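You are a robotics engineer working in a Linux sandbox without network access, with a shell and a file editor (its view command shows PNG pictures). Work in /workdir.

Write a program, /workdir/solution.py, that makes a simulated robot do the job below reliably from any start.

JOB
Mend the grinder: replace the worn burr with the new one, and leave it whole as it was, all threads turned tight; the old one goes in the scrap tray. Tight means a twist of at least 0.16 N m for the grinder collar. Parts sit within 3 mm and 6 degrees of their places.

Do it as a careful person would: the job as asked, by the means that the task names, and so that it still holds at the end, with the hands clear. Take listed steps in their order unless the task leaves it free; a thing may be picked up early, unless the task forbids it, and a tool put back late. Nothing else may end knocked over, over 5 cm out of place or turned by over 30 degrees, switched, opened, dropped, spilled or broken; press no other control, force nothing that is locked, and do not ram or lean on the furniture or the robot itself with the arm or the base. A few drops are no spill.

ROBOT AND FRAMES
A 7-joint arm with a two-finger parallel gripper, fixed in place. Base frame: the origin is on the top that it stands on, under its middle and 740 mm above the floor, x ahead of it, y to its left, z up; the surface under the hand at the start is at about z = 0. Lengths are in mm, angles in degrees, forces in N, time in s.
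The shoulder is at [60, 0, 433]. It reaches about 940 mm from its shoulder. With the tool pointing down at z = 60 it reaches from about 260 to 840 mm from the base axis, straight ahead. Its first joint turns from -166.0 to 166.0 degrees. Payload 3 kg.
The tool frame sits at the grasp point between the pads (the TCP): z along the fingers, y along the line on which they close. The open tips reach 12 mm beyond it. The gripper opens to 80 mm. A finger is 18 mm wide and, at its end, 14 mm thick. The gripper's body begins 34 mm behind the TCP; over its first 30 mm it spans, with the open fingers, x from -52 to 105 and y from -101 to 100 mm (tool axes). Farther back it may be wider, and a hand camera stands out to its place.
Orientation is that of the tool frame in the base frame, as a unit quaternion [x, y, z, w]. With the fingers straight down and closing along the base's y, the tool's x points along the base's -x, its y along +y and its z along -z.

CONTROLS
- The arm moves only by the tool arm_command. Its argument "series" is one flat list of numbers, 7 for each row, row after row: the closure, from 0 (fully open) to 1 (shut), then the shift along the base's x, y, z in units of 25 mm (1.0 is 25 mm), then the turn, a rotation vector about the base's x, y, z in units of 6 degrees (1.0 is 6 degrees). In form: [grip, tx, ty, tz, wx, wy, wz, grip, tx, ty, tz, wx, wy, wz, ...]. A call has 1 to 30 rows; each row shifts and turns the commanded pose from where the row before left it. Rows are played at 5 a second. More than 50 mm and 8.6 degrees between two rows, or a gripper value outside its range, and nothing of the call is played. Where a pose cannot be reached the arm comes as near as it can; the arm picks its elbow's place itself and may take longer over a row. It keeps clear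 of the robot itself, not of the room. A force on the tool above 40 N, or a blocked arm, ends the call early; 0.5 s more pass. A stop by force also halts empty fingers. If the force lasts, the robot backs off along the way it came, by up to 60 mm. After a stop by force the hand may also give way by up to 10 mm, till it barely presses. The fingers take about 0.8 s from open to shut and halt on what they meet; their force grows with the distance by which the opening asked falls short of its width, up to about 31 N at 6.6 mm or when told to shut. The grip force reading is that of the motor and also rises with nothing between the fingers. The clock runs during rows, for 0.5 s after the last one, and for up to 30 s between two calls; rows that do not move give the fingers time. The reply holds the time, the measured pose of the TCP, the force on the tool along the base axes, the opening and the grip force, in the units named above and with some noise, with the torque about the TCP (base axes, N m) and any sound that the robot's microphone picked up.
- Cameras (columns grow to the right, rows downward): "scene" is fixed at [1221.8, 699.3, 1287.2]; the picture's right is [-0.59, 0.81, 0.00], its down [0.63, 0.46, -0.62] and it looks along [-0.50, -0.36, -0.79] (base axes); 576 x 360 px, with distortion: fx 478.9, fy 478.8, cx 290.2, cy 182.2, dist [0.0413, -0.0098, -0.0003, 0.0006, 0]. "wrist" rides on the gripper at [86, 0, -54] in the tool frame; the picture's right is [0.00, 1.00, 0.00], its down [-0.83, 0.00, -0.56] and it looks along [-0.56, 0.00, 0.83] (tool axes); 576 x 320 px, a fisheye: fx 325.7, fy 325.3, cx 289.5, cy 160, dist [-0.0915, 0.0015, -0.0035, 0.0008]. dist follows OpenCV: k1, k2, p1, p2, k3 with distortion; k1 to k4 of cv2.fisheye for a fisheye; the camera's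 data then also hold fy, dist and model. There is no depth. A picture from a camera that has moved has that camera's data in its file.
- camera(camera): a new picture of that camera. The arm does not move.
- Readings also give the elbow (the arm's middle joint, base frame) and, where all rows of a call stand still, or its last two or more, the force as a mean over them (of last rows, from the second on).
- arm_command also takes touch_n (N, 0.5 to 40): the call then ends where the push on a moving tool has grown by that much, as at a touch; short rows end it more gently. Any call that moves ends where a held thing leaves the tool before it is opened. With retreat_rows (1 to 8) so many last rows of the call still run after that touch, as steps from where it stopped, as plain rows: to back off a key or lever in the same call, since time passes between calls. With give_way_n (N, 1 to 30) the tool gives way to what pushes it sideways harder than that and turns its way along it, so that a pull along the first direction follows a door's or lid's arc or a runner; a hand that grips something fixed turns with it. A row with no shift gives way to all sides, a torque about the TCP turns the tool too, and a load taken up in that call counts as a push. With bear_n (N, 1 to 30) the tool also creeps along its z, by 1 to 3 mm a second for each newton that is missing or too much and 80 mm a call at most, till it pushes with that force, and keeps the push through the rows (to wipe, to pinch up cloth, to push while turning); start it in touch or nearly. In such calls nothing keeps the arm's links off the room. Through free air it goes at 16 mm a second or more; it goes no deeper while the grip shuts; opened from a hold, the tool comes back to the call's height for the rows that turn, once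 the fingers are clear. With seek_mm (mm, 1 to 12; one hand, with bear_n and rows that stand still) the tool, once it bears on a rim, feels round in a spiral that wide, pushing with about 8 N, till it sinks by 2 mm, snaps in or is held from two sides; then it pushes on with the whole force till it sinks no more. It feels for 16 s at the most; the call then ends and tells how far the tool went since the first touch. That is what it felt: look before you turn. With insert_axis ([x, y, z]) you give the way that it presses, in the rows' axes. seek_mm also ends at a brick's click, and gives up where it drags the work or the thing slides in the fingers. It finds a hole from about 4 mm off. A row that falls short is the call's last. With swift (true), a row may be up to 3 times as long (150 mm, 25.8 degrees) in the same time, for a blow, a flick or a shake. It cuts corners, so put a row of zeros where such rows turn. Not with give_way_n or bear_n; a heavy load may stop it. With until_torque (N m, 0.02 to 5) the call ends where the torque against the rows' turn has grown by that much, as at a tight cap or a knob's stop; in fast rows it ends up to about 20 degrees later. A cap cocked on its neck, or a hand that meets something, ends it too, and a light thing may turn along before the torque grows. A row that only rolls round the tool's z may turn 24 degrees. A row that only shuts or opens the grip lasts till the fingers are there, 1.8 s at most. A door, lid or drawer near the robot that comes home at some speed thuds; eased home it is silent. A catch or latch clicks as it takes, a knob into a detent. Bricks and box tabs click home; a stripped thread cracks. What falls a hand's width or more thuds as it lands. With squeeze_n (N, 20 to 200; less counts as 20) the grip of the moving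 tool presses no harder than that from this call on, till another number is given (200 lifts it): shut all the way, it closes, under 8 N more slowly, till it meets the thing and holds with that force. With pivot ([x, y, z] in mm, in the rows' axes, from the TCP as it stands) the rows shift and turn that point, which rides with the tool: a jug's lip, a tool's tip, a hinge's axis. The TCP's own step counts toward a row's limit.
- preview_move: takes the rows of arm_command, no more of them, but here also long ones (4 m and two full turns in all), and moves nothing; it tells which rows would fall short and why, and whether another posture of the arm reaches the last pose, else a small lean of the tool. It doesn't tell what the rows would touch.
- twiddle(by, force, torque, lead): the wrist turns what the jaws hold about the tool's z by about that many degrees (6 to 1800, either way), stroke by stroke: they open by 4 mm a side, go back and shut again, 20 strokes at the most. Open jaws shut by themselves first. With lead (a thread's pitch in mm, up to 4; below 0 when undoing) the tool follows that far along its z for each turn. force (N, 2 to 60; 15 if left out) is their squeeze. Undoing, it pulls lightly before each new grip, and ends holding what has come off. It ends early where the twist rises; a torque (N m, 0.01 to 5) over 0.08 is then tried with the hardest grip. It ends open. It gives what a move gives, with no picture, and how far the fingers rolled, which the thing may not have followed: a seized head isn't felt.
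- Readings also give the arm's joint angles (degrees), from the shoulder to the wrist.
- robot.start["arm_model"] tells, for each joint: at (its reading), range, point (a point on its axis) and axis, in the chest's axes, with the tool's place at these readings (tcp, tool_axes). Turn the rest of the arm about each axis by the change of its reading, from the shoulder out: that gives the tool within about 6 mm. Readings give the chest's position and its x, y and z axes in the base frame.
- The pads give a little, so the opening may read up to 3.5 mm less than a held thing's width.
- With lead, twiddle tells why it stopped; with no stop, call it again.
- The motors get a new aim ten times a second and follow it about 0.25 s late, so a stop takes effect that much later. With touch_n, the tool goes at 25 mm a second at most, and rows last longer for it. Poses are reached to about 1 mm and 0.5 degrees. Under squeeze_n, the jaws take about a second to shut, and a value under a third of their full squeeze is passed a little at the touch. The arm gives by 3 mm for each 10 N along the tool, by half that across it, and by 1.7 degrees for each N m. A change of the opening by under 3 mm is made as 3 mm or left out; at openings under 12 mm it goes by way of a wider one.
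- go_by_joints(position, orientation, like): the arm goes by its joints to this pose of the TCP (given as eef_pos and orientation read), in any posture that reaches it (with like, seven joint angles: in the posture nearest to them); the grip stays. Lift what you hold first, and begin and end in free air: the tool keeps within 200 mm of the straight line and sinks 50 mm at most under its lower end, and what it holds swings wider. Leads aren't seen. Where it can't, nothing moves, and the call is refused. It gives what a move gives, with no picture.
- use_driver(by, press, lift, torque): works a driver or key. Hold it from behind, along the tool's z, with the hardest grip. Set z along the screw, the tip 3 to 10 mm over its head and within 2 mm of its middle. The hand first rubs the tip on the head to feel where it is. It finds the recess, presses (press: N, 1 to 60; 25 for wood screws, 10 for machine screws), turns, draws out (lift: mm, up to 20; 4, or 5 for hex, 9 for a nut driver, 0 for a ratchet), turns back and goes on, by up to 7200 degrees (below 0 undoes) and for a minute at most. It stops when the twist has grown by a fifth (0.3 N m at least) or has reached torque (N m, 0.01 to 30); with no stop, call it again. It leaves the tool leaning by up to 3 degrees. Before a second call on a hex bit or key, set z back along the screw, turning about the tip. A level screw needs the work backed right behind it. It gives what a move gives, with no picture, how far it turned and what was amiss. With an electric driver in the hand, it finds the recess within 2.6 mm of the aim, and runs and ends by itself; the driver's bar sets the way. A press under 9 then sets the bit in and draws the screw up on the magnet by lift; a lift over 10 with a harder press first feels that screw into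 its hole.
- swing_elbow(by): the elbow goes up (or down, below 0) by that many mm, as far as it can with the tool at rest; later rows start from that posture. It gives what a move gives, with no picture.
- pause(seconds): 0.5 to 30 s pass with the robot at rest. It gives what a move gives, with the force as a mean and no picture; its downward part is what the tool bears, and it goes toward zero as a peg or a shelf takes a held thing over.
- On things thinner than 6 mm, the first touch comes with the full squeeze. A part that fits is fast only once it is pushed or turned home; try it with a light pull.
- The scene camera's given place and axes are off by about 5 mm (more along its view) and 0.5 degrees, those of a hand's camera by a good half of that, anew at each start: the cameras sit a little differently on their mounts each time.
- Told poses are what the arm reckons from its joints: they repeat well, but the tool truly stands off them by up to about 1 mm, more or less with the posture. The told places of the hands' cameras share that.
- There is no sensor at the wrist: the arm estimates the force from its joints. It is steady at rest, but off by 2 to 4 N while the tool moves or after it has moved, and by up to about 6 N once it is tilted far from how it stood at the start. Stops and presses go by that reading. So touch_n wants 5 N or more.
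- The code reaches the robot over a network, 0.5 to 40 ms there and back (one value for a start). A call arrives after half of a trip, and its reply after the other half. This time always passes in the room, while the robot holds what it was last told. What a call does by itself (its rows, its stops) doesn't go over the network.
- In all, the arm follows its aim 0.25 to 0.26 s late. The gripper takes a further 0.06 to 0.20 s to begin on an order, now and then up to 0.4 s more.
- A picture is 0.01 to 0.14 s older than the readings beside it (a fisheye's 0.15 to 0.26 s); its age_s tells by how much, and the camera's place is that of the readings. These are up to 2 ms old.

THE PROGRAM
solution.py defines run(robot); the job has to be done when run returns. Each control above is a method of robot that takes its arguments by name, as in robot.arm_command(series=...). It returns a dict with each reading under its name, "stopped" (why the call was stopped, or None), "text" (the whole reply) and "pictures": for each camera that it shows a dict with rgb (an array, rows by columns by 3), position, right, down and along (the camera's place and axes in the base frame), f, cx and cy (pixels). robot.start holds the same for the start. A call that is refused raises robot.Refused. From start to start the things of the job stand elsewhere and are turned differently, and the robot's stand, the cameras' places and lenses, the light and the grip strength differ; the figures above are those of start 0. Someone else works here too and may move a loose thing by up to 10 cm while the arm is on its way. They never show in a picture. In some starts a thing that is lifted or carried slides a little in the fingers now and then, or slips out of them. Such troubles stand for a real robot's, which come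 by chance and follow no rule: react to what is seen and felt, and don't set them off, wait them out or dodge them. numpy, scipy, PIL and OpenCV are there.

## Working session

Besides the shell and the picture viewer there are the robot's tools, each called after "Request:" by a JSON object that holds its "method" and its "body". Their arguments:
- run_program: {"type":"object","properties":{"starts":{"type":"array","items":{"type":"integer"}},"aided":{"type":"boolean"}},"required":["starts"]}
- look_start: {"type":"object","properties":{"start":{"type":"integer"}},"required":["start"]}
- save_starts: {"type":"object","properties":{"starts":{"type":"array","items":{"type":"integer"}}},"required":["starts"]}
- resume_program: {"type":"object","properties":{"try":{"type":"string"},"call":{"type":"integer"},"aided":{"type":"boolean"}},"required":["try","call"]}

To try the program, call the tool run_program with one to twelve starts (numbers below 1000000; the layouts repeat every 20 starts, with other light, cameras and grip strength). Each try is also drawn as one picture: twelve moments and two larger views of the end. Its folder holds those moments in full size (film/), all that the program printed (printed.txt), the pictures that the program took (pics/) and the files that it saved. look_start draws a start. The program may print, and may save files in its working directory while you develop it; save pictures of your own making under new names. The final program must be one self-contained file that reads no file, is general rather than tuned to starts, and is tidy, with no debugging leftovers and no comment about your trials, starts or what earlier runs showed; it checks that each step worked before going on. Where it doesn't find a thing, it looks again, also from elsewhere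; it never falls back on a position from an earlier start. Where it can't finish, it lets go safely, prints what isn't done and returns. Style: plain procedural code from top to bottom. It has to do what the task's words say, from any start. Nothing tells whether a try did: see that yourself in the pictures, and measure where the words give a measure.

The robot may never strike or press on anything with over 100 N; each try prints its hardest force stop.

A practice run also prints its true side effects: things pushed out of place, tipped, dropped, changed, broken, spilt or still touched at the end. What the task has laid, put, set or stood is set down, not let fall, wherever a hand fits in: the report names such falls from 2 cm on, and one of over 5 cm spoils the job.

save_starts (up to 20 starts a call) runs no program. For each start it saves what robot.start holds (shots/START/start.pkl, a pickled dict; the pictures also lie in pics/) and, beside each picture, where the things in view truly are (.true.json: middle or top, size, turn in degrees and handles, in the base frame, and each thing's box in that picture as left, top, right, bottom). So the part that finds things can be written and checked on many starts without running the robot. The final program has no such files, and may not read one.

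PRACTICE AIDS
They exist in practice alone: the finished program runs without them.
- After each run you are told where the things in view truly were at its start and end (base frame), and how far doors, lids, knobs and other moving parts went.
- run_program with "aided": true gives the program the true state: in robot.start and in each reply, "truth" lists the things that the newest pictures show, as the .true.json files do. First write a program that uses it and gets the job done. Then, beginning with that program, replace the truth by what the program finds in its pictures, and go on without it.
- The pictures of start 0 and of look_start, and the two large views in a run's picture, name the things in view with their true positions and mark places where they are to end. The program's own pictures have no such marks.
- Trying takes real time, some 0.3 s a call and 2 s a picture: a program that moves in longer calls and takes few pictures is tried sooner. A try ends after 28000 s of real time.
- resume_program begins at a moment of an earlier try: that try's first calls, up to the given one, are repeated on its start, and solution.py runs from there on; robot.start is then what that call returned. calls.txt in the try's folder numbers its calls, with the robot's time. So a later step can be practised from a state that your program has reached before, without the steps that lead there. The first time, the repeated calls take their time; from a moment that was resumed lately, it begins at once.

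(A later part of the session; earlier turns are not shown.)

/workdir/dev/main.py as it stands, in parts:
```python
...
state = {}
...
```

```bash
cd /workdir && sed -n 535,1010p solution.py
```

```text
# ---------------------------------------------------------------- the arm

def arm_chain(joints):
    """For rows of joint angles: points on the joints' axes and the TCP; the joints' axes and the tool's."""
    model = state['arm']
    points = np.tile(np.vstack([model['point'], model['tcp']]) + SHOULDER * UP, (len(joints), 1, 1))
    axes = np.tile(np.vstack([model['axis'], model['tool_axes']]), (len(joints), 1, 1))
    for i in range(7):
        turn = Rotation.from_rotvec(axes[:, i] * (model['at'][i] - joints[:, i, None]), degrees=True).as_matrix()
        points[:, i + 1:] = points[:, i, None] + (points[:, i + 1:] - points[:, i, None]) @ turn
        axes[:, i + 1:] = axes[:, i + 1:] @ turn
    return points, axes


def solve_joints(poses):
    """Joint angles for the poses, with the elbow up and the arm little twisted; and whether the arm gets there."""
    joints = [0, 35, 0, 125, 0, 35, 0] + azimuth(poses)[:, None] * [1, 0, 0, 0, 0, 0, 1] - poses[:, 3:4] * np.eye(7)[6]
    wanted = orientation(poses)
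    for pull in np.geomspace(1e-1, 1e-5, 16):
        points, axes = arm_chain(joints)
        turn = wanted * Rotation.from_matrix(axes[:, 7:])
        miss = np.hstack([(poses[:, :3] - points[:, 7]) / 5, turn.as_rotvec(degrees=True)])
        slopes = np.concatenate([np.cross(axes[:, :7], points[:, 7:] - points[:, :7]) * np.pi / 900, axes[:, :7]], 2)
        normal = slopes @ slopes.transpose(0, 2, 1) + pull * np.diag(TWISTS + 0.1)
        step = np.linalg.solve(normal, slopes @ miss[..., None] - (pull * TWISTS * joints)[..., None])[..., 0]
        joints = joints + step / np.maximum(np.abs(step).max(1, keepdims=True) / 20, 1)
    low, high = np.transpose(state['arm']['range'])
    return joints, (np.abs(miss).max(1) < 0.5) & ((joints > low + 3) & (joints < high - 3)).all(1)


def within_reach(poses):
    """The poses, moved away from the robot or towards it as far as the elbow needs; and their joint angles."""
    poses = poses.copy()
    for _ in range(20):
        joints, reached = solve_joints(poses)
        push = 10.0 * (joints[:, 3] > 171) - 20.0 * (joints[:, 3] < np.where(reached, 32, 60))
        if not push.any():
            break
        poses[:, :3] += push[:, None] * outward(poses)
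    return poses, joints


def wrist_bend(joints):
    """How far the wrist is bent in the arm's plane. Near zero, any sideways move would twist the forearm right round."""
    return joints[..., 5] * np.cos(np.radians(joints[..., 4]))


# ---------------------------------------------------------------- the room round the hand

def grinder_centre():
    return state['where']['seat']['foot'] * FLAT


def in_grinder(place):
    return apart(place['foot'], grinder_centre()) < 40 and place['foot'][2] > 95


def is_tipped(place):
    return lean(place['axis']) > 50


def from_grinder(points):
    x, y = seen_along(points, grinder_centre(), state['heading'])
    return np.minimum.reduce([beyond(np.abs(x - offset) - length, np.abs(y) - width, points[..., 2] - top)
                              for offset, length, width, top in GRINDER_BLOCKS])


def map_leaflet(pics, grid, bare, heights):
    """Corrects the heights for a leaflet that faces the way the grinder does: it leans back from a straight edge of paper."""
    paper = sum(sample(np.float32(is_paper(pic)), project(pic, grid + z * UP), 0) for pic in pics for z in (4, 10)) > 0.9
    edge, lines = grid[paper & ndimage.binary_dilation(bare) & ~bare], []
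    for point in edge:
        for yaw in state['heading'] + np.arange(-20, 21):
            behind, along = seen_along(edge, point, yaw)
            lines.append((along[(np.abs(behind) < 6) & (np.abs(along) < 300)], point, yaw))
    on_line, point, yaw = max(lines, key=lambda line: len(line[0]), default=([], None, None))
    if len(on_line) >= 18:
        behind, along = seen_along(grid, point, yaw)
        aside = np.maximum(on_line.min() - along, along - on_line.max())
        under = (aside < np.where(heights > 200, 25, 10)) & (behind > -20) & (behind < 150)
        heights[under] = LEAFLET_SLOPE * np.maximum(behind[under] + 8, 0)


def map_bench(pics):
    """Maps the bench round the grinder: a cell is no higher than the lowest point over it behind which a camera sees wood.

    The far rim of the bench counts as high, since a wall may stand there.
    """
    centre = grinder_centre()
    state['heading'] = find_heading(pics, centre)
    grid = plane_grid(centre, 640, 0, 10)
    heights = np.full(grid.shape[:2], 300.0)
    for pic in pics:
        clear = cv2.erode(np.float32(is_wood(pic) | is_yellow(pic)), np.ones((2, 2)))
        for z in (0, 15, 30, 50, 70, 90, 110, 130, 160, 190, 220, 260):
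            heights[(sample(clear, project(pic, grid + z * UP), 0) > 0.9) & (heights > z)] = z
    bare = ndimage.binary_opening(heights == 0, iterations=3)
    hull = cv2.convexHull(np.argwhere(bare)[:, ::-1].astype(np.int32))
    bench = cv2.fillConvexPoly(np.zeros(heights.shape, np.uint8), hull, 1) > 0
    inland = 10 * ndimage.distance_transform_edt(bench)
    heights[(inland < 25) | (apart(grid, state['where']['new burr']['foot']) < 40) | (from_grinder(grid) < 50)] = 0
    map_leaflet(pics, grid, bare & (inland > 80), heights)
    plate = (np.abs(grid[..., :2] - [-18, 40]) < [188, 191]).all(-1)
    heights[plate] = 100
    heights[(apart(grid, SHOULDER) < 85) | (apart(grid, centre) > 470) & (inland < 170) & ~plate] = 300
    solid = heights[..., None] > 10 * np.arange(46) + 3
    field = np.where(solid, 4 - 10 * ndimage.distance_transform_edt(solid), 10 * ndimage.distance_transform_edt(~solid) - 6)
    state.update(grid=grid, field=field, inland=inland)


def room_round(points, without=None):
    """Distances from the points to the mapped things, the grinder, the tray and the parts; below zero inside them."""
    cells, tray = (points - state['grid'][0, 0])[..., [1, 0, 2]] / 10, state['tray']
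    x, y = seen_along(points, tray['middle'], tray['yaw'])
    from_walls = np.abs(beyond(np.abs(x) - tray['length'] / 2, np.abs(y) - tray['width'] / 2) + 4)
    distances = [ndimage.map_coordinates(state['field'], np.moveaxis(cells, -1, 0), order=1, mode='nearest'),
                 from_grinder(points), beyond(from_walls - 4, points[..., 2] - 28)]
    for name, place in state['where'].items():
        if name not in (without, state['held']):
            (radius, height), offsets = size(name), points - middle_of(name, place)
            along = offsets @ place['axis']
            across = np.sqrt(np.maximum((offsets ** 2).sum(-1) - along ** 2, 0))
            distances.append(beyond(across - radius, np.abs(along) - height / 2) - 1)
    return np.minimum.reduce(distances)


def hand_spheres(opening):
    """Spheres [x, y, z, radius] in the tool's frame that cover the hand, its camera and what it holds."""
    spheres = [(*point, 0) for point in HAND_BODY]
    spheres += [(0, side * (opening / 2 + out), z, 10) for side in (-1, 1) for out, z in ((7, 2), (22, -22))]
    spheres += [(0, 0, z, 55) for z in (-130, -200)]
    if state['held']:
        foot, axis = state['in_hand']
        turn = turn_between(-UP, axis) * DOWN
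        for r, z in PARTS[state['held']]['profile']:
            spheres += [(*point, 0) for point in turn.apply(circle(r, z, 8)) + foot]
    return np.array(spheres, float)


def clearances(poses, joints, opening, without=None):
    """For each pose, the room round the spheres of the hand, wrist and forearm."""
    spheres = hand_spheres(opening)
    hand = spheres[:, :3] @ orientation(poses).as_matrix().transpose(0, 2, 1)
    points, axes = arm_chain(joints)
    arm = points[:, 5, None] - points[:, 7, None] + ARM_SPHERES[:, :2] @ axes[:, 4:6]
    leeway = [arm @ Rotation.from_rotvec(turn * axes[:, 6], degrees=True).as_matrix() for turn in (-15, 15)]
    radii = np.r_[spheres[:, 3], ARM_SPHERES[:, 2], ARM_SPHERES[:, 2]]
    return room_round(poses[:, None, :3] + np.hstack([hand, *leeway]), without) - radii


# ---------------------------------------------------------------- moving

def measured_pose():
    reply = state['reply']
    point = np.array(reply['eef_pos'], float)
    return make_pose(point, Rotation.from_quat(reply['orientation']), azimuth(point) - reply['joint angles'][6])


def held_place():
    pose = measured_pose()
    foot, axis = state['in_hand']
    return pose[:3] + orientation(pose).apply(foot), orientation(pose).apply(axis)


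def record_grip(foot, axis):
    pose = measured_pose()
    state['in_hand'] = orientation(pose).inv().apply([foot - pose[:3], axis])


def held_tilt():
    """The pitch that the hand would need to hold its part upright."""
    axis = state['in_hand'][1]
    return np.degrees(np.arctan2(axis[0], -axis[2]))


def lose_part():
    name, foot = state['held'], held_place()[0]
    landing = dict(foot=foot, axis=UP, fell=True, lost=True)
    landing['foot'] = grinder_centre() + resting_height(name) * UP if in_grinder(landing) else foot * FLAT
    state['where'][name].update(landing)
    state['held'] = None
    raise Setback(f'the {name} slipped out of the fingers')


def note(reply):
    """Keeps the readings, and raises a setback if the held part has left the fingers."""
    state['reply'] = reply
    if state['held'] and reply['opening'] < max(PARTS[state['held']]['width'] - 8, 0.5):
        lose_part()
    return reply


def rows_through(waypoints, step, turn):
    poses = [measured_pose()]
    for pose in waypoints:
        change = pose - poses[-1]
        count = int(np.ceil(max(np.linalg.norm(change[:3]) / step, np.abs(change[3:]).sum() / turn, 1)))
        poses += list(np.linspace(poses[-1], pose, count + 1)[1:])
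    poses = np.array(poses)
    turns = (orientation(poses[1:]) * orientation(poses[:-1]).inv()).as_rotvec(degrees=True)
    return np.column_stack([np.full(len(turns), state['closure']), np.diff(poses[:, :3], axis=0) / 25, turns / 6])


def move(robot, *waypoints, step=25, turn=8, rest=0, **limits):
    """Moves the tool straight through the waypoints; tells whether it got there without a stop."""
    rows = rows_through(waypoints + waypoints[-1:] * rest, step, turn)
    for first in range(0, len(rows), 30):
        reply = note(robot.arm_command(series=rows[first:first + 30].ravel().tolist(), **limits))
        if reply['stopped'] or 'out of reach' in reply['text']:
            return False
    return True


def rise(robot, by, **limits):
    return move(robot, shifted(measured_pose(), by * UP), **limits)


def back_off(robot, by):
    return move(robot, within_reach(backed(measured_pose(), by)[None])[0][0], step=8)


def set_opening(robot, opening):
    state['closure'] = 1 - opening / 80
    return note(robot.arm_command(series=[state['closure'], 0, 0, 0, 0, 0, 0]))['opening']


def room_at(poses, joints):
    """The least room at each pose, with the fingers as they are or are about to be."""
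    return clearances(poses, joints, max(state['reply']['opening'], 80 * (1 - state['closure']))).min(1)


def route(goal, room):
    """Waypoints round the robot's base to over the goal, and whether there is room to go down from there freely.

    They are raised wherever something is in the way or the wrist is too straight.
    """
    ends = np.array([measured_pose(), goal])
    count = int(max(apart(*ends) / 25, np.abs(ends[0] - ends[1])[3:].max() / 8)) + 2
    poses = np.linspace(*ends, count)
    bearing, radius = np.radians(np.linspace(*azimuth(ends), count)), np.linspace(*apart(ends, SHOULDER), count)
    poses[:, :2] = SHOULDER[:2] + np.stack([radius * np.cos(bearing), radius * np.sin(bearing)], 1)
    sideways = np.ptp(azimuth(ends)) > 3 or np.ptp(orientation(ends).apply(UP), axis=0).max() > 0.06
    poses, joints = within_reach(poses)
    if 'grid' not in state:
        return poses, True
    at_ends = room_at(ends, joints[[0, -1]])
    margin = np.minimum(room, (np.maximum(at_ends, 12) - 3 + 0.5 * apart(poses[:, None], ends)).min(1))
    for _ in range(40):
        low = (poses[:, 2] < ROUTE_HEIGHT) & ((room_at(poses, joints) < margin) | sideways & (wrist_bend(joints) < 15))
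        if not low.any():
            break
        heights = poses[:, 2] + 12 * low
        poses[:, 2] = np.minimum(np.maximum.accumulate(heights), np.maximum.accumulate(heights[::-1])[::-1])
        poses, joints = within_reach(poses)
    return poses, at_ends[1] > 15


def take_posture(robot, point, rotation, like):
    """Goes by the joints to a pose of the tool, in the posture nearest to like; tells whether the robot found a way."""
    try:
        reply = robot.go_by_joints(position=point.tolist(), orientation=rotation.as_quat().tolist(), like=like.tolist())
    except robot.Refused:
        return False
    return not note(reply)['stopped']


def unhook(robot):
    """If the forearm passes behind the post, raises the arm past the post's top and brings it down in front."""
    joints = np.array(state['reply']['joint angles'])
    elbow, wrist = arm_chain(joints[None])[0][0, 3:5]
    if azimuth(wrist) < 90 or seen_along(POST, elbow, heading(wrist - elbow))[1] > 70:
        return
    postures = np.vstack([np.linspace(start, end, 4)[1:] for start, end in zip([joints, *OVER_POST], OVER_POST)])
    for like, points, axes in zip(postures, *arm_chain(postures)):
        if not take_posture(robot, points[7], Rotation.from_matrix(axes[7:].T), like):
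            raise Setback('the arm did not get past its post')


def straighten(robot):
    """Brings the elbow back into the arm's plane, out of which it drifts on the way round the base. The tool stays."""
    pose, drifted = measured_pose(), np.array(state['reply']['joint angles'])
    straight = solve_joints(pose[None])[0][0]
    steps = int(np.abs((straight - drifted) * TWISTS).max() + 14) // 20
    if wrist_bend(straight) > 12 and wrist_bend(drifted) > 0:
        for like in np.linspace(drifted, straight, steps + 1)[1:]:
            if not take_posture(robot, pose[:3], orientation(pose), like):
                return


def travel(robot, goal):
    """Takes the tool to the goal over all that is in the way; after a stop, once more, higher and by feel."""
    briskly, by_feel = dict(step=20 if state['held'] else 25), dict(step=5, touch_n=12)
    for room, limits in ((25, briskly), (120, by_feel)):
        waypoints, free = route(goal, room)
        for leg in np.array_split(waypoints, 1 + np.ptp(azimuth(waypoints)) // 35):
            if not move(robot, *leg, **limits):
                break
            straighten(robot)
        else:
            if move(robot, goal, rest=1, **(limits if free else by_feel)):
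                return
            if not free:
                break
        back_off(robot, 50)
        straighten(robot)
    raise Setback('the hand did not get through')


def pose_costs(name, poses):
    """What speaks against each pose for handling a part: want of reach or room, a twisted arm, or an earlier failure."""
    joints, reached = solve_joints(poses)
    lowest = (poses[:, None, 2] + orientation(poses).as_matrix()[:, 2] @ HAND_BODY.T).min(1)
    costs = np.where(reached & solve_joints(poses + HOVER * np.eye(6)[2])[1] & (lowest > 2), 0, np.inf)
    room = np.minimum(*(clearances(poses, joints, PARTS[name][opening], name) for opening in ('open', 'width')))
    for wanted, weight in ((4, 8), (15, 1.5), (50, 0.2)):
        costs += weight * np.linalg.norm(np.maximum(wanted - room, 0), 4, axis=1)
    costs += np.abs(joints[:, 4]) * np.where(joints[:, 5] > 20, 0.1, 1.5)
    costs += 2 * np.maximum(25 - wrist_bend(joints), 0) * (np.abs(poses[:, 4]) > 15)
    for failed in state['failed']:
        turn = np.degrees((orientation(poses) * orientation(failed).inv()).magnitude())
        costs += 30 * np.exp(-(apart(poses, failed) / 70) ** 2 - (turn / 30) ** 2)
    return costs


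def choose_pose(name, poses, costs):
    """The number of the best pose for handling a part, given further costs of each."""
    costs = costs + pose_costs(name, poses)
    if np.isinf(costs).all():
        raise Setback(f'the place of the {name} is out of reach')
    state['chosen'] = poses[np.argmin(costs)]
    return np.argmin(costs)


def take_picture(robot, camera='wrist'):
    return prepare(robot.camera(camera=camera)['pictures'][camera], state['reply'])


def look_from(robot, pose):
    state['closure'] = 1 if state['held'] else 0
    travel(robot, within_reach(pose[None])[0][0])
    return take_picture(robot)


def overview_pose(point, height, turn):
    """A pose with the fingers down that has the point in view, as far as the arm comfortably gets there."""
    yaw = azimuth(point) + turn
    over = point + orientation([0, 0, 0, yaw, 0, 0]).apply([40, 0, 0])
    place = SHOULDER * FLAT + outward(over) * np.clip(apart(over, SHOULDER), 330, 680) + height * UP
    return np.array([*place, yaw, 0, 0])


# ---------------------------------------------------------------- getting to know the bench

def find_grinder(robot):
    """Looks for the lid from above, where the scene camera suggests it and round the hand's own place.

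    The hand's camera is not calibrated yet, so the lid may seem a little higher or lower than it is.
    """
    here, height = measured_pose()[:3] * FLAT, PARTS['lid']['home']
    for turn in (-75, 5, 90, 170):
        for guess in guess_grinder(take_picture(robot, 'scene')) + [here]:
            pic = look_from(robot, overview_pose(guess, SURVEY_HEIGHT, turn))
            lid = best_fit([find_upright(pic, 'lid', guess * FLAT + (height + error) * UP, 300) for error in (0, -8, 8)])
            if lid:
                return lid['foot'] * FLAT + height * UP
    raise Stuck('the grinder was not found')


def survey(robot):
    """Finds the grinder, the tray and the new burr, maps the bench and calibrates the hand's camera."""
    state['mount'] = np.zeros(6)
    unhook(robot)
    rise(robot, SURVEY_HEIGHT - measured_pose()[2])
    straighten(robot)
    lid = find_grinder(robot)
    wide = [look_from(robot, overview_pose(lid, SURVEY_HEIGHT, turn)) for turn in (-75, 5, 90, 170)]
    lid = calibrate(wide, lid)
    near = [look_from(robot, np.array([*lid[:2], height, azimuth(lid) + turn, 0, 0]))
            for height, turn in ((320, 135), (320, -45), (320, 45), (272, 45))]
    lid = calibrate(wide + near, lid)
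    if fit_part(near[-1:], 'lid', lid)['match'] < 0.5:
        raise Setback('the views of the grinder do not agree')
    state['yaw'] = azimuth(lid) + 45
    state['where'] = {name: dict(foot=lid * FLAT + part['home'] * UP, axis=UP, yaw=state['yaw'], fell=False, lost=False)
                      for name, part in PARTS.items()}
    pics = wide + [take_picture(robot, 'scene')]
    burrs, trays = [], []
    for aside in (None, *circle(150, 0, 4)):
        if aside is not None:
            rise(robot, SURVEY_HEIGHT - measured_pose()[2])
            wide = [look_from(robot, overview_pose(lid + aside, SURVEY_HEIGHT, turn)) for turn in (-45, 135)]
        burrs += filter(None, [find_upright(pic, 'new burr', lid * FLAT, 460) for pic in wide])
        trays += filter(None, [find_tray(pic, lid, 600) for pic in wide])
        if burrs and trays:
            state['where']['new burr'].update(best_fit(burrs))
            state['tray'] = min(trays, key=lambda tray: abs(tray['shown'] - 1.1))
            return map_bench(pics)
    raise Stuck('the scrap tray was not found' if burrs else 'the new burr was not found')


# ---------------------------------------------------------------- finding a part again

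def resting_height(name):
    """The height at which a part comes to rest when it is put into the grinder."""
    return PARTS[name]['home'] + (THREAD_LENGTH if name == 'collar' else 0)


def plausible(name, fit):
    """Whether a fit is borne by the grinder, the tray or the bench, and is not at the place of another part."""
    middle, lowest = middle_of(name, fit), fit['foot'][2] - depth(name, fit['axis'])
    if apart(fit['foot'], grinder_centre()) < 25:
        return fit['foot'][2] > PARTS[name]['home'] - 4
    if lowest > 40 or name == 'seat':
        return apart(middle, grinder_centre()) < 100 and lowest > GRINDER_TOP - 10
    if fit['foot'][2] == TRAY_FLOOR and apart(middle, state['tray']['middle']) > 80:
        return False
    return lowest > -3 and all(apart(middle, middle_of(other, place)) > 25 for other, place in state['where'].items()
                               if other != name and not in_grinder(place))


def find_anyhow(pics, name, near, half):
    """A part within half of near, however it lies on the bench or the grinder; or None."""
    centre, raised, guesses = grinder_centre(), min(size(name)[1] / 2 + 5, 40), [state['where'][name]]
    guesses += [dict(foot=foot, axis=UP) for pic in pics for foot in likely_places(pic, name, near * FLAT, half)[:2]]
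    for spot, span, floor, count in ((near, half, 0, 6), (centre, 70, GRINDER_TOP, 2), (centre, 20, PARTS[name]['home'], 1)):
        for patch in likely_patches(pics, name, spot * FLAT + (floor + raised) * UP, span)[:count]:
            guesses += likely_poses(pics, name, patch, floor)
    fits = [fit_freely(pics, name, guess) for guess in guesses if guess]
    fit = best_fit([fit for fit in fits if plausible(name, fit) and (in_grinder(fit) or colour_share(pics, name, fit) > 0.38)])
    if fit and lean(fit['axis']) < 8:
        levels = np.array([0, TRAY_FLOOR, GRINDER_TOP, PARTS[name]['home'], resting_height(name)])
        level = levels[np.argmin(np.abs(levels - fit['foot'][2]))]
        return best_fit([fit_part(pics, name, fit['foot'] * FLAT + level * UP)], fit['match'] - 0.05) or fit
    return fit


def find_in_grinder(pic, name, half):
    """The part at its height in the grinder; None if it is not seen there or seems to sit higher up."""
    foot = state['where'][name]['foot']
    fit = best_fit([find_upright(pic, name, foot * FLAT + z * UP, half) for z in {PARTS[name]['home'], resting_height(name)}])
    free = fit and find_leaning(pic, name, fit['foot'])
    return None if free and free['foot'][2] > fit['foot'][2] + 1.8 and free['match'] > fit['match'] + 0.04 else fit


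def recognise(pic, name, half):
    """The part in a picture, leaning as it was last seen, or upright within half of where it is expected; or None."""
    place = state['where'][name]
    if lean(place['axis']) > 6:
        return best_fit([fit_part([pic], name, place['foot'], place['axis'], (2, 2, 1, 2, 2, 2), (5, 3, 2))], 0.5)
    levels = (0, TRAY_FLOOR) if place['foot'][2] < 6 else place['foot'][2:]
    for span in (20, half):
        if in_grinder(place):
            fits = [find_in_grinder(pic, name, span)]
        else:
            fits = [find_upright(pic, name, place['foot'] * FLAT + z * UP, span) for z in levels]
        fit = best_fit([fit for fit in fits if fit and plausible(name, fit)])
        if fit:
            return fit
    return None


def search(robot, name):
    """Looks for a part from four sides: where it is expected, then from high over the grinder, then once more from other sides."""
    fits, middle, sides = [], middle_of(name, state['where'][name]), np.array([90, 5, -75, 170])
    for point, height, turns in ((middle, 240, sides), (grinder_centre(), SURVEY_HEIGHT, sides), (middle, 340, sides[::-1] + 25)):
        pics = [look_from(robot, overview_pose(point, min(point[2] + height, SURVEY_HEIGHT), turn)) for turn in turns]
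        fits.append(find_anyhow(pics, name, point, height))
        if best_fit(fits, 0.65 if len(fits) == 1 else 0.55):
            return best_fit(fits)
    raise Stuck(f'the {name} was not found')


def hand_choices(place, pitches):
    """Yaws and pitches that the hand may take at a part on the bench, and what speaks against each."""
    yaws, pitches = np.reshape(np.meshgrid([place['yaw'], *azimuth(place['foot']) + np.arange(-105, 196, 7.5)], pitches), (2, -1))
```

```bash
cd /workdir && sed -n 1010,1441p solution.py
```

```text
    yaws, pitches = np.reshape(np.meshgrid([place['yaw'], *azimuth(place['foot']) + np.arange(-105, 196, 7.5)], pitches), (2, -1))
    turns = np.abs(yaws - place['yaw'])
    return yaws, pitches, 3 * (turns > 0) + 0.03 * turns + 14 * (pitches != 0) + 0.5 * np.abs(pitches)


def upright_grasps(name):
    """Poses that take a part from above, and their costs. Where room is short on the bench, the hand may lean or grip off centre."""
    part, place, poses, costs = PARTS[name], state['where'][name], [], []
    choices = ([state['yaw']], [0], [0]) if in_grinder(place) else hand_choices(place, (0, 7, -7, 13, -13, 24, -24, 36, -36))
    for yaw, pitch, cost in zip(*choices):
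        turn = turn_between(UP, place['axis']) * orientation([0, 0, 0, yaw, pitch, 0])
        closing = turn.apply([0, 1, 0])
        pose = make_pose(place['foot'] + place['axis'] * (part['hold'] + 0.11 * abs(pitch)) + closing * part['side'], turn, yaw)
        for offset in (0,) if in_grinder(place) or part['side'] else (0, 5, -5):
            poses.append(shifted(pose, offset * np.cross(closing, place['axis'])))
            costs.append(cost + 4 * abs(offset))
    return np.array(poses), np.array(costs)


def across_grasp(name, yaw, pitch):
    """The pose that takes a tipped part across its diameter, towards the end that is nearer to the hand."""
    place, turn = state['where'][name], orientation([0, 0, 0, yaw, pitch, 0])
    (radius, height), axis, (closing, fingers) = size(name), place['axis'], turn.apply(np.eye(3)[1:])
    point = middle_of(name, place) - height / 4 * (fingers @ axis) * axis - (radius - 24) * fingers
    point[2] = max(point[2], 14 + 0.1 * abs(pitch))
    return make_pose(point, turn_between(closing, closing - (closing @ axis) * axis) * turn, yaw)


def tipped_grasps(name):
    """Poses that take a tipped part, deep or with the fingertips only, and their costs."""
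    place, poses, costs = state['where'][name], [], []
    for yaw, pitch, cost in zip(*hand_choices(place, (0, 14, -14, 28, -28, 42))):
        if abs(orientation([0, 0, 0, yaw, 0, 0]).apply([0, 1, 0]) @ place['axis']) < 0.15:
            pose = across_grasp(name, yaw, pitch)
            poses += [pose, backed(pose, min(11, pose[2] - 12))]
            costs += [cost, cost + 12]
    return np.array(poses), np.array(costs)


def choose_grasp(name):
    poses, costs = tipped_grasps(name) if is_tipped(state['where'][name]) else upright_grasps(name)
    return poses[choose_pose(name, poses, costs)]


def stand_up(robot):
    """Tips the lying hopper back onto its foot by pushing the top of its rim with the shut fingers."""
    place = state['where']['hopper']
    foot, ahead = place['foot'] * FLAT, unit(place['axis'] * FLAT)
    place.update(foot=foot - 10 * ahead, axis=UP)
    yaws, pitches, costs = hand_choices(place, (0, 12, -12, 24, -24))
    paths = np.array([[[*foot + x * ahead + z * UP, yaw, pitch, 0] for x, z in STAND_UP_PATH] for yaw, pitch in zip(yaws, pitches)])
    costs += pose_costs('hopper', paths[:, -1]) + 12 * np.abs(np.sin(np.radians(yaws - heading(ahead))))
    path = paths[choose_pose('hopper', paths[:, 0], costs)]
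    state['closure'] = 1
    travel(robot, backed(path[0], HOVER))
    if not move(robot, *path, step=4, touch_n=7):
        raise Setback('the hand met something at the lying hopper')
    back_off(robot, HOVER)


def locate(robot, name):
    """Finds a part from close above and returns its place. A hopper that has tipped over is stood up first."""
    place = state['where'][name]
    if place['lost']:
        place.update(search(robot, name), lost=False)
    for _ in range(5):
        if is_tipped(place) and name == 'hopper' and place['axis'][2] > 0:
            stand_up(robot)
        elif is_tipped(place) and name in ('lid', 'hopper') and place['axis'][2] < -0.5:
            raise Stuck(f'the {name} lies upside down')
        expected = place['foot']
        pic = look_from(robot, backed(choose_grasp(name), 72))
        place.update(recognise(pic, name, 130) or search(robot, name))
        if np.linalg.norm(place['foot'] - expected) < 12:
            return place
    raise Setback(f'the {name} was not seen clearly')


def locate_in_grinder(robot, name):
    """Finds a part that sits in the grinder; the rest of the grinder has moved along with it."""
    others = [place for other, place in state['where'].items() if other != name and in_grinder(place)]
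    before = state['where'][name]['foot']
    shift = (locate(robot, name)['foot'] - before) * FLAT
    for place in others:
        place['foot'] = place['foot'] + shift


def is_seated(name, height):
    place, support = state['where'][name], state['where'][PARTS[name]['over']]
    return abs(place['foot'][2] - height) < 2.5 and lean(place['axis']) < 4 and apart(place['foot'], support['foot']) < 3


# ---------------------------------------------------------------- taking and leaving a part

def reach_round(robot, name, pose):
    """Brings the open fingers down round a part."""
    state['closure'] = 1 - PARTS[name]['open'] / 80
    travel(robot, backed(pose, 32))
    if not move(robot, backed(pose, 32), pose, step=4, touch_n=7) and np.linalg.norm(measured_pose()[:3] - pose[:3]) > 3:
        raise Setback(f'the fingers met something beside the {name}')


def close_on(robot, name):
    part, place = PARTS[name], state['where'][name]
    if not max(part['width'] - 4, 0.5) < set_opening(robot, 0) < part['width'] + 4:
        set_opening(robot, part['open'])
        raise Setback(f'the fingers did not close on the {name}')
    record_grip(place['foot'], place['axis'])


def unscrew(robot, pose):
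    """Turns the collar back stroke by stroke, pulling lightly, until it lifts off its thread."""
    stroke = 160
    start = pose + [0, 0, 2, -stroke / 2, 0, 0]
    for _ in range(10):
        set_opening(robot, 80)
        move(robot, start, rest=1)
        move(robot, start, rest=1)
        set_opening(robot, 0)
        record_grip(pose[:3] * FLAT + (resting_height('collar') - 0.5) * UP, UP)
        if not move(robot, measured_pose() + [0, 0, stroke / 360 * THREAD_PITCH + 1, stroke, 0, 0]):
            break
        if rise(robot, 8, step=1.5, touch_n=8):
            state['screwed'] = False
            return
    set_opening(robot, 80)
    raise Setback('the collar did not come off its thread')


def lift(robot, name):
    state['in_hand'][:, 1] = -PARTS[name]['side'], 0
    state['held'] = name
    for force in (12, 25):
        if rise(robot, 22, step=4, touch_n=force):
            rise(robot, HOVER - 22, step=8)
            return
    state['held'] = None
    set_opening(robot, PARTS[name]['open'])
    raise Setback(f'the {name} did not come free')


def pick_up(robot, name):
    place = state['where'][name]
    if in_grinder(place) and not place['fell']:
        locate_in_grinder(robot, name)
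    else:
        locate(robot, name)
    pose = choose_grasp(name)
    reach_round(robot, name, pose)
    close_on(robot, name)
    if name == 'collar' and state['screwed']:
        unscrew(robot, pose)
    lift(robot, name)


def check_grip(robot):
    """Measures in a picture how the part sits in the fingers. Seen end on, a shift shows, but not a slide along it or a turn."""
    name, pic = state['held'], take_picture(robot)
    foot, axis = held_place()
    fit = fit_part([pic], name, foot, axis, (1.5, 0.7, 0, 0, 0, 0), (5, 3, 2), pic['tool'])
    if abs(unit(camera_frame(pic)[0] - pic['tcp']) @ axis) < 0.86:
        starts = [(pic['tool'] @ [x, 0, z], Rotation.from_rotvec(pic['tool'][:, 1] * turn, degrees=True))
                  for x, z in ((0, 0), (0, 5), (0, 10), (0, 15), (-5, 4), (5, 4)) for turn in (0, -9, 9, -18, 18)]
        slid = best_fit([fit_part([pic], name, pic['tcp'] + shift + turn.apply(foot - pic['tcp']), turn.apply(axis),
                                  (3, 0.7, 3, 0.7, 5, 0), (8, 5, 3, 2), pic['tool']) for shift, turn in starts])
        if slid['match'] > fit['match'] + 0.08:
            fit = slid
    if fit['match'] > 0.5:
        record_grip(fit['foot'], fit['axis'])


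def resting_poses(feet, yaws, tilt=0):
    """The poses of the tool that stand the held part on the feet, upright or with a tilt towards the camera."""
    name, (foot, axis) = state['held'], state['in_hand']
    tilted = Rotation.from_euler('Y', -tilt, degrees=True).apply(UP)
    turn = turn_between(DOWN.apply(axis), tilted) * DOWN
    poses = make_pose(np.zeros(3), turn, 0) + np.array(yaws)[..., None] * np.eye(6)[3]
    poses[..., :3] = feet + (depth(name, tilted) - depth(name, UP)) * UP - orientation(poses).apply(foot)
    return poses


def lower(robot, foot, yaw, tilt=0):
    """Lowers the held part onto foot until it is borne.

    In the grinder, small shifts are tried until it goes right down. Elsewhere it may touch early, having slid in the fingers.
    """
    name, place = state['held'], state['where'][state['held']]
    shifts, leeway = ((0, 0, *circle(1.3, 0, 5)), 2.2) if foot[2] > TRAY_FLOOR else ((0, 0), min(8 + 4 * len(state['failed']), 20))
    for shift in shifts:
        travel(robot, resting_poses(foot + HOVER * UP, yaw, tilt))
        check_grip(robot)
        pose = resting_poses(foot + shift, yaw, tilt)
        above = shifted(pose, (16 + leeway) * UP)
        if move(robot, shifted(pose, HOVER * UP), above, step=4, rest=2, touch_n=7):
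            if move(robot, above, shifted(pose, -(6 + leeway) * UP), step=2, touch_n=6) or not state['reply']['stopped']:
                break
            if measured_pose()[2] < pose[2] + leeway:
                place['foot'], place['axis'] = held_place() if tilt else (foot, UP)
                place.update(yaw=yaw, fell=False, lost=tilt != 0)
                return
        rise(robot, pose[2] + HOVER - measured_pose()[2], step=6)
    raise Setback(f'the {name} did not go down into its place')


def release(robot):
    name, state['held'] = state['held'], None
    set_opening(robot, PARTS[name]['open'])
    back_off(robot, 30)


def regrip(robot, yaw, pitch):
    """Takes a part that has just been laid down with the hand at another pitch. The fingers stay round it, so that it cannot roll away."""
    name, state['held'] = state['held'], None
    set_opening(robot, PARTS[name]['width'] + 10)
    if not move(robot, across_grasp(name, yaw, pitch), turn=3, rest=1, touch_n=10):
        raise Setback(f'the hand met something as it swung round the {name}')
    close_on(robot, name)
    lift(robot, name)


def choose_spot(feet, costs, tilt=0, pitch=0):
    """Of the given feet, the best for setting down the held part and taking it again with the hand at this pitch; and the yaw there."""
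    turns = np.arange(-90, 181, 30)
    yaws = (azimuth(feet)[:, None] + turns).ravel()
    feet, costs = np.repeat(feet, len(turns), 0), np.repeat(costs, len(turns)) + 0.03 * np.abs(yaws - state['yaw'])
    poses = resting_poses(feet, yaws, tilt)
    if abs(poses[0, 4] - pitch) > 6:
        costs += pose_costs(state['held'], poses * [1, 1, 1, 1, 0, 0] + [0, 0, 0.12 * abs(pitch), 0, pitch, 0])
    best = choose_pose(state['held'], poses, costs)
    return feet[best], yaws[best]


def bare_spots(name):
    """Spots on the bench where a part is out of the way of the other things, and what speaks against each."""
    grid, tray = state['grid'], state['tray']['middle']
    radius, height = size(name)
    bare = np.minimum(room_round(grid, name), apart(grid, tray) - 70)
    distance, reach = apart(grid, grinder_centre()), apart(grid, SHOULDER)
    fit = (bare > radius + 15) & (state['inland'] > radius + 45) & (distance > radius + 110) & (distance < 350) & (reach > 330) & (reach < 740)
    fit[::2] = fit[:, ::2] = False
    if not fit.any():
        raise Stuck(f'there is no room to put the {name} down')
    feet = grid[fit]
    costs = 0.03 * distance[fit] + 0.2 * np.maximum(radius + 80 - state['inland'][fit], 0) + 0.1 * np.maximum(420 - reach[fit], 0)
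    for other in (tray, *(place['foot'] for other, place in state['where'].items() if other != name)):
        costs += 0.2 * np.maximum((200 if height > 60 else 130) - apart(feet, other), 0)
    if abs(held_tilt()) > 6:
        costs += 0.5 * np.maximum(130 - bare[fit], 0)
    return feet, costs


def park(robot):
    """Stands the held part on a bare spot.

    A part that was taken tipped is first laid down and taken again with a leaning hand, which turns it in the fingers bit by bit,
    until leaning the other way tilts it so little that it settles on its foot.
    """
    name = state['held']
    for _ in range(4):
        if abs(held_tilt()) <= 62:
            tilt = held_tilt() - np.clip(held_tilt(), -36, 36)
            lower(robot, *choose_spot(*bare_spots(name), tilt), tilt)
            return release(robot)
        tilt = max(90 * round((held_tilt() - 15) / 90), held_tilt() - 51)
        pitch = 0 if held_tilt() - tilt > 40 else 33 if tilt == -90 else -33
        foot, yaw = choose_spot(*bare_spots(name), tilt, pitch)
        lower(robot, foot, yaw, tilt)
        regrip(robot, yaw, pitch)
    raise Setback(f'the {name} could not be turned upright')


# ---------------------------------------------------------------- the steps of the job

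def stands_on_bench(place):
    return abs(place['foot'][2]) < 3 and lean(place['axis']) < 6


def take_straight(robot, name):
    """Takes a part, and sets it down and takes it again until it sits straight in the fingers."""
    for regrips in range(4):
        if not state['held']:
            pick_up(robot, name)
        if abs(held_tilt()) < (6 if regrips < 2 else 30):
            return
        park(robot)
    raise Setback(f'the {name} could not be taken straight')


def put_aside(robot, name):
    if not state['held']:
        pick_up(robot, name)
    park(robot)
    if not stands_on_bench(locate(robot, name)):
        raise Setback(f'the {name} does not stand on the bench')


def locate_tray(robot):
    """Finds the tray from above and returns its middle."""
    for height, turn in ((190, 45), (190, 135), (300, -45), (300, 90), (SURVEY_HEIGHT, 5), (SURVEY_HEIGHT, 170)):
        near = state['tray']['middle']
        found = find_tray(look_from(robot, overview_pose(near, height, turn)), near, 300)
        if found:
            state['tray'] = found
            if found['shown'] > 0.8:
                return found['middle']
    raise Setback('the scrap tray was not seen')


def in_tray(robot, name):
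    spot, pic = middle_of(name, locate(robot, name)) * FLAT, take_picture(robot)
    return apart(spot, state['tray']['middle']) < 70 and share(pic, is_yellow(pic), spot + circle(30, TRAY_FLOOR, 40)) > 0.3


def scrap(robot, name):
    """Sets a part down in the tray, any way up. One that has slipped into a corner of it, where the fingers cannot get, stays there."""
    if len(state['failed']) > 3 and not state['held'] and in_tray(robot, name):
        return
    if not state['held']:
        pick_up(robot, name)
    shifts, tilt = np.vstack([np.zeros(3), circle(12, 0, 6)]), held_tilt() - np.clip(held_tilt(), -12, 12)
    lower(robot, *choose_spot(locate_tray(robot) + shifts, apart(shifts, shifts[0]), tilt), tilt)
    release(robot)
    if not in_tray(robot, name):
        raise Setback(f'the {name} is not in the tray')


def build_in(robot, name):
    place, over = state['where'][name], PARTS[name]['over']
    if state['held']:
        park(robot)
    elif place['fell'] or in_grinder(place):
        locate(robot, name)
        if is_seated(name, resting_height(name)) and not place['fell']:
            return
        if place['foot'][2] > GRINDER_TOP - 10:
            put_aside(robot, name)
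    locate_in_grinder(robot, over)
    take_straight(robot, name)
    lower(robot, state['where'][over]['foot'] * FLAT + resting_height(name) * UP, state['yaw'])
    release(robot)
    locate(robot, name)
    if not is_seated(name, resting_height(name)):
        raise Setback(f'the {name} does not sit right')


def feels_tight(robot):
    """Turns the collar on in small steps and tells whether it then bears the tightening torque at rest."""
    set_opening(robot, 0)
    slack = note(robot.pause(seconds=0.5))['ft_torque'][2]
    for _ in range(40):
        move(robot, measured_pose() - [0, 0, 0, 0.5, 0, 0], rest=2)
        if state['reply']['ft_torque'][2] - slack > TIGHT_TORQUE:
            return True
    return False


def tighten(robot, name):
    place = state['where'][name]
    locate_in_grinder(robot, name)
    reach_round(robot, name, shifted(choose_grasp(name), -2 * UP))
    close_on(robot, name)
    state['screwed'] = True
    for _ in range(4):
        if 'twist' in note(robot.twiddle(by=1400, force=30, lead=THREAD_PITCH, torque=TIGHT_TORQUE))['text']:
            break
    set_opening(robot, 80)
    place['foot'] = place['foot'] * FLAT + PARTS[name]['home'] * UP
    move(robot, choose_grasp(name), rest=2)
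    tight = feels_tight(robot)
    set_opening(robot, 80)
    back_off(robot, 30)
    locate_in_grinder(robot, name)
    if not tight or not is_seated(name, PARTS[name]['home']):
        raise Setback(f'the {name} is not tight')


def persist(robot, step, *names):
    """Repeats a step after each setback, avoiding the poses that have led to one."""
    state.update(failed=[], chosen=None)
    for _ in range(10):
        try:
            return step(robot, *names)
        except Setback as setback:
            reason = str(setback)
            print(f'{reason}; trying again')
            if state['chosen'] is not None:
                state['failed'].append(state['chosen'])
            try:
                back_off(robot, 30)
            except Setback:
                pass
    raise Stuck(reason)


def let_go(robot):
    """Sets down what the hand still holds, on a bare spot if it can, else on whatever lies under it."""
    try:
        persist(robot, park)
    except Stuck:
        name, state['held'] = state['held'], None
        upright = within_reach(measured_pose()[None] * [1, 1, 1, 1, 0, 0])[0][0]
        move(robot, upright, upright * [1, 1, 0, 1, 1, 1], step=4, touch_n=6)
        if name and state['reply']['stopped']:
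            set_opening(robot, PARTS[name]['open'])


def run(robot):
    state.clear()
    state.update(reply=robot.start, arm=robot.start['arm_model'], wood={}, held=None, closure=0, screwed=True)
    steps = [('put the lid aside', put_aside, 'lid'),
             ('put the hopper aside', put_aside, 'hopper'),
             ('unscrew the collar', put_aside, 'collar'),
             ('put the ring aside', put_aside, 'ring'),
             ('scrap the worn burr', scrap, 'worn burr'),
             ('put in the new burr', build_in, 'new burr'),
             ('put back the ring', build_in, 'ring'),
             ('put back the collar', build_in, 'collar'),
             ('tighten the collar', tighten, 'collar'),
             ('put back the hopper', build_in, 'hopper'),
             ('put back the lid', build_in, 'lid')]
    try:
        persist(robot, survey)
        while steps:
            persist(robot, *steps[0][1:])
            steps.pop(0)
        print('The grinder is mended.')
    except (Stuck, robot.Refused) as reason:
        print(f'Giving up: {reason}. Not done:', ', '.join(step[0] for step in steps))
        if state['held']:
            let_go(robot)
    state['held'] = None
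    back_off(robot, 100)
```

```bash
cd /workdir/dev && python3 - <<'EOF'
s = open('main.py').read()
old = """    state.update(failed=[], chosen=None)
    for _ in range(10):
"""
new = """    state.update(failed=[], chosen=None)
    for _ in range(16):
"""
assert s.count(old) == 1
open('main.py', 'w').write(s.replace(old, new))
EOF
cp main.py main_v55.py && cp main.py ../solution.py && diff main_v54.py ../solution.py; python3 -m py_compile ../solution.py && md5sum ../solution.py; ls /workdir/runs | tail -5
```

```text
1389c1389
<     for _ in range(10):
---
>     for _ in range(16):
3936be626a40b0a537b98e8c2bb26841  ../solution.py
073_start204
074_start204
075_start204
076_start204
077_start204
```

Request:
{"method": "run_program", "body": {"starts": [211,212,213,214,215,216,217,218,219,220]}}

```text
start 211: the program ran to its end; ended at 781 s after 407 calls; force stops 0; side effects: mill worn was dropped, not set down; picture: runs/078_start211/film.png
truly, at the start (base frame, mm): new burr middle [589.0, 270.0, 12.0], turned 38.0 degrees; bean hopper middle [420.0, 210.0, 187.0], turned -180.0 degrees; hopper lid middle [420.0, 210.0, 239.0], turned -180.0 degrees; grinder collar middle [420.0, 210.0, 133.0], turned -180.0 degrees; scrap tray top [190.0, 270.0, 4.0], turned -180.0 degrees; grinder body middle [420.0, 238.0, 64.0], turned -180.0 degrees
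truly, at the end (base frame, mm): bean hopper middle [420.0, 210.0, 187.0], turned -178.0 degrees; hopper lid middle [421.0, 211.0, 239.0], turned -180.0 degrees; grinder collar middle [420.0, 210.0, 133.0], turned 140.0 degrees; worn burr middle [197.0, 267.0, 16.0], turned 10.0 degrees; scrap tray top [190.0, 270.0, 4.0], turned 180.0 degrees; grinder body middle [420.0, 238.0, 64.0], turned 180.0 degrees
the ring slipped out of the fingers; trying again
the worn burr slipped out of the fingers; trying again
The grinder is mended.

start 212: the program ran to its end; ended at 808 s after 390 calls; force stops 0; side effects: none; picture: runs/078_start212/film.png
truly, at the start (base frame, mm): new burr middle [349.0, 44.0, 12.0], turned -84.0 degrees; bean hopper middle [480.0, 90.0, 187.0], turned 0.0 degrees; hopper lid middle [480.0, 90.0, 239.0], turned 0.0 degrees; grinder collar middle [480.0, 90.0, 133.0], turned 0.0 degrees; scrap tray top [710.0, 30.0, 4.0], turned 0.0 degrees
truly, at the end (base frame, mm): bean hopper middle [479.0, 89.0, 187.0], turned 2.0 degrees; hopper lid middle [480.0, 89.0, 239.0], turned 0.0 degrees; grinder collar middle [480.0, 90.0, 133.0], turned 168.0 degrees; worn burr middle [712.0, 32.0, 16.0], turned 6.0 degrees; scrap tray top [710.0, 30.0, 4.0], turned 0.0 degrees; grinder body middle [480.0, 62.0, 64.0], turned 0.0 degrees
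the collar slipped out of the fingers; trying again
The grinder is mended.

start 213: the program ran to its end; ended at 846 s after 436 calls; force stops 0; side effects: none; picture: runs/078_start213/film.png
truly, at the start (base frame, mm): new burr middle [186.0, 285.0, 12.0], turned 27.0 degrees; bean hopper middle [311.0, 368.0, 187.0], turned 45.0 degrees; hopper lid middle [311.0, 368.0, 239.0], turned 45.0 degrees; grinder collar middle [311.0, 368.0, 133.0], turned 45.0 degrees; scrap tray top [516.0, 488.0, 4.0], turned 45.0 degrees; leaflet middle [-24.0, 478.0, 133.0], turned 54.0 degrees
truly, at the end (base frame, mm): bean hopper middle [311.0, 367.0, 187.0], turned 46.0 degrees; hopper lid middle [311.0, 367.0, 239.0], turned 44.0 degrees; grinder collar middle [311.0, 368.0, 133.0], turned 4.0 degrees; worn burr middle [518.0, 490.0, 16.0], turned 51.0 degrees; scrap tray top [516.0, 488.0, 4.0], turned 45.0 degrees; grinder body middle [330.0, 348.0, 64.0], turned 44.0 degrees
the new burr slipped out of the fingers; trying again
the new burr slipped out of the fingers; trying again
The grinder is mended.

start 214: the program ran to its end; ended at 663 s after 342 calls; force stops 0; side effects: none; picture: runs/078_start214/film.png
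truly, at the start (base frame, mm): new burr middle [536.0, 279.0, 12.0], turned -58.0 degrees; bean hopper middle [420.0, 210.0, 187.0], turned -180.0 degrees; hopper lid middle [420.0, 210.0, 239.0], turned -180.0 degrees; grinder collar middle [420.0, 210.0, 133.0], turned -180.0 degrees; scrap tray top [190.0, 270.0, 4.0], turned -180.0 degrees; scrap tray middle [190.0, 270.0, 14.0], turned -180.0 degrees; grinder body middle [420.0, 238.0, 64.0], turned -180.0 degrees
truly, at the end (base frame, mm): bean hopper middle [420.0, 209.0, 187.0], turned -180.0 degrees; hopper lid middle [421.0, 210.0, 239.0], turned -180.0 degrees; grinder collar middle [420.0, 210.0, 133.0], turned 140.0 degrees; worn burr middle [194.0, 281.0, 16.0], turned -10.0 degrees; scrap tray top [190.0, 270.0, 4.0], turned -180.0 degrees; grinder body middle [420.0, 237.0, 64.0], turned 180.0 degrees
The grinder is mended.

start 215: the program ran to its end; ended at 753 s after 378 calls; force stops 0; side effects: none; picture: runs/078_start215/film.png
truly, at the start (base frame, mm): new burr middle [160.0, -173.0, 12.0], turned 43.0 degrees; bean hopper middle [403.0, -276.0, 187.0], turned -45.0 degrees; hopper lid middle [403.0, -276.0, 239.0], turned -45.0 degrees; grinder collar middle [403.0, -276.0, 133.0], turned -45.0 degrees; scrap tray top [523.0, -481.0, 4.0], turned -45.0 degrees; leaflet middle [343.0, 120.0, 133.0], turned -55.0 degrees
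truly, at the end (base frame, mm): bean hopper middle [403.0, -276.0, 187.0], turned -43.0 degrees; hopper lid middle [403.0, -277.0, 239.0], turned -45.0 degrees; grinder collar middle [403.0, -276.0, 133.0], turned -86.0 degrees; worn burr middle [525.0, -481.0, 16.0], turned -31.0 degrees; scrap tray top [523.0, -481.0, 4.0], turned -45.0 degrees; grinder body middle [384.0, -295.0, 64.0], turned -45.0 degrees
the ring slipped out of the fingers; trying again
The grinder is mended.

start 216: the program ran to its end; ended at 779 s after 402 calls; force stops 0; side effects: none; picture: runs/078_start216/film.png
truly, at the start (base frame, mm): new burr middle [282.0, 252.0, 12.0], turned 25.0 degrees; bean hopper middle [276.0, 403.0, 187.0], turned 45.0 degrees; hopper lid middle [276.0, 403.0, 239.0], turned 45.0 degrees; grinder collar middle [276.0, 403.0, 133.0], turned 45.0 degrees; scrap tray top [481.0, 523.0, 4.0], turned 45.0 degrees; grinder body middle [295.0, 384.0, 64.0], turned 45.0 degrees
truly, at the end (base frame, mm): bean hopper middle [276.0, 403.0, 187.0], turned 76.0 degrees; hopper lid middle [276.0, 404.0, 239.0], turned 170.0 degrees; grinder collar middle [276.0, 403.0, 133.0], turned 5.0 degrees; worn burr middle [481.0, 526.0, 16.0], turned 50.0 degrees; scrap tray top [481.0, 524.0, 4.0], turned 45.0 degrees; grinder body middle [295.0, 383.0, 64.0], turned 45.0 degrees
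the hopper slipped out of the fingers; trying again
the lid slipped out of the fingers; trying again
The grinder is mended.

start 217: the program ran to its end; ended at 782 s after 396 calls; force stops 0; side effects: none; picture: runs/078_start217/film.png
truly, at the start (base frame, mm): new burr middle [232.0, 706.0, 12.0], turned 39.0 degrees; bean hopper middle [219.0, 445.0, 187.0], turned -135.0 degrees; hopper lid middle [219.0, 445.0, 239.0], turned -135.0 degrees; grinder collar middle [219.0, 445.0, 133.0], turned -135.0 degrees; scrap tray top [14.0, 325.0, 4.0], turned -135.0 degrees
truly, at the end (base frame, mm): bean hopper middle [220.0, 446.0, 187.0], turned -135.0 degrees; hopper lid middle [218.0, 445.0, 239.0], turned -135.0 degrees; grinder collar middle [219.0, 445.0, 133.0], turned -175.0 degrees; worn burr middle [11.0, 328.0, 16.0], turned 27.0 degrees; scrap tray top [14.0, 325.0, 4.0], turned -135.0 degrees; grinder body middle [200.0, 465.0, 64.0], turned -135.0 degrees
The grinder is mended.

start 218: the program ran to its end; ended at 607 s after 329 calls; force stops 0; side effects: none; picture: runs/078_start218/film.png
truly, at the start (base frame, mm): new burr middle [287.0, 137.0, 12.0], turned -27.0 degrees; bean hopper middle [480.0, 90.0, 187.0], turned 0.0 degrees; hopper lid middle [480.0, 90.0, 239.0], turned 0.0 degrees; grinder collar middle [480.0, 90.0, 133.0], turned 0.0 degrees; scrap tray top [710.0, 30.0, 4.0], turned 0.0 degrees; leaflet middle [224.0, 356.0, 133.0], turned -11.0 degrees
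truly, at the end (base frame, mm): bean hopper middle [480.0, 90.0, 187.0], turned 1.0 degrees; hopper lid middle [480.0, 90.0, 239.0], turned 0.0 degrees; grinder collar middle [480.0, 90.0, 133.0], turned -40.0 degrees; worn burr middle [714.0, 31.0, 16.0], turned 6.0 degrees; scrap tray top [710.0, 30.0, 4.0], turned 0.0 degrees; grinder body middle [480.0, 62.0, 64.0], turned 0.0 degrees
The grinder is mended.

start 219: the program ran to its end; ended at 608 s after 324 calls; force stops 0; side effects: none; picture: runs/078_start219/film.png
truly, at the start (base frame, mm): new burr middle [290.0, 205.0, 12.0], turned 84.0 degrees; bean hopper middle [276.0, 403.0, 187.0], turned 45.0 degrees; hopper lid middle [276.0, 403.0, 239.0], turned 45.0 degrees; grinder collar middle [276.0, 403.0, 133.0], turned 45.0 degrees; scrap tray top [481.0, 523.0, 4.0], turned 45.0 degrees
truly, at the end (base frame, mm): bean hopper middle [276.0, 402.0, 187.0], turned 47.0 degrees; hopper lid middle [276.0, 402.0, 239.0], turned 46.0 degrees; grinder collar middle [276.0, 403.0, 133.0], turned -10.0 degrees; worn burr middle [482.0, 525.0, 16.0], turned 50.0 degrees; scrap tray top [481.0, 523.0, 4.0], turned 45.0 degrees; grinder body middle [295.0, 383.0, 64.0], turned 45.0 degrees
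The grinder is mended.

start 220: the program ran to its end; ended at 889 s after 426 calls; force stops 0; side effects: none; picture: runs/078_start220/film.png
truly, at the start (base frame, mm): new burr middle [598.0, 260.0, 12.0], turned 89.0 degrees; bean hopper middle [470.0, 160.0, 187.0], turned -180.0 degrees; hopper lid middle [470.0, 160.0, 239.0], turned -180.0 degrees; grinder collar middle [470.0, 160.0, 133.0], turned -180.0 degrees; scrap tray top [240.0, 220.0, 4.0], turned -180.0 degrees
truly, at the end (base frame, mm): bean hopper middle [470.0, 160.0, 187.0], turned 178.0 degrees; hopper lid middle [471.0, 161.0, 239.0], turned -180.0 degrees; grinder collar middle [470.0, 160.0, 133.0], turned 125.0 degrees; worn burr middle [238.0, 222.0, 16.0], turned -47.0 degrees; scrap tray top [240.0, 220.0, 4.0], turned -180.0 degrees; grinder body middle [470.0, 188.0, 64.0], turned -180.0 degrees
the fingers did not close on the hopper; trying again
The grinder is mended.
```

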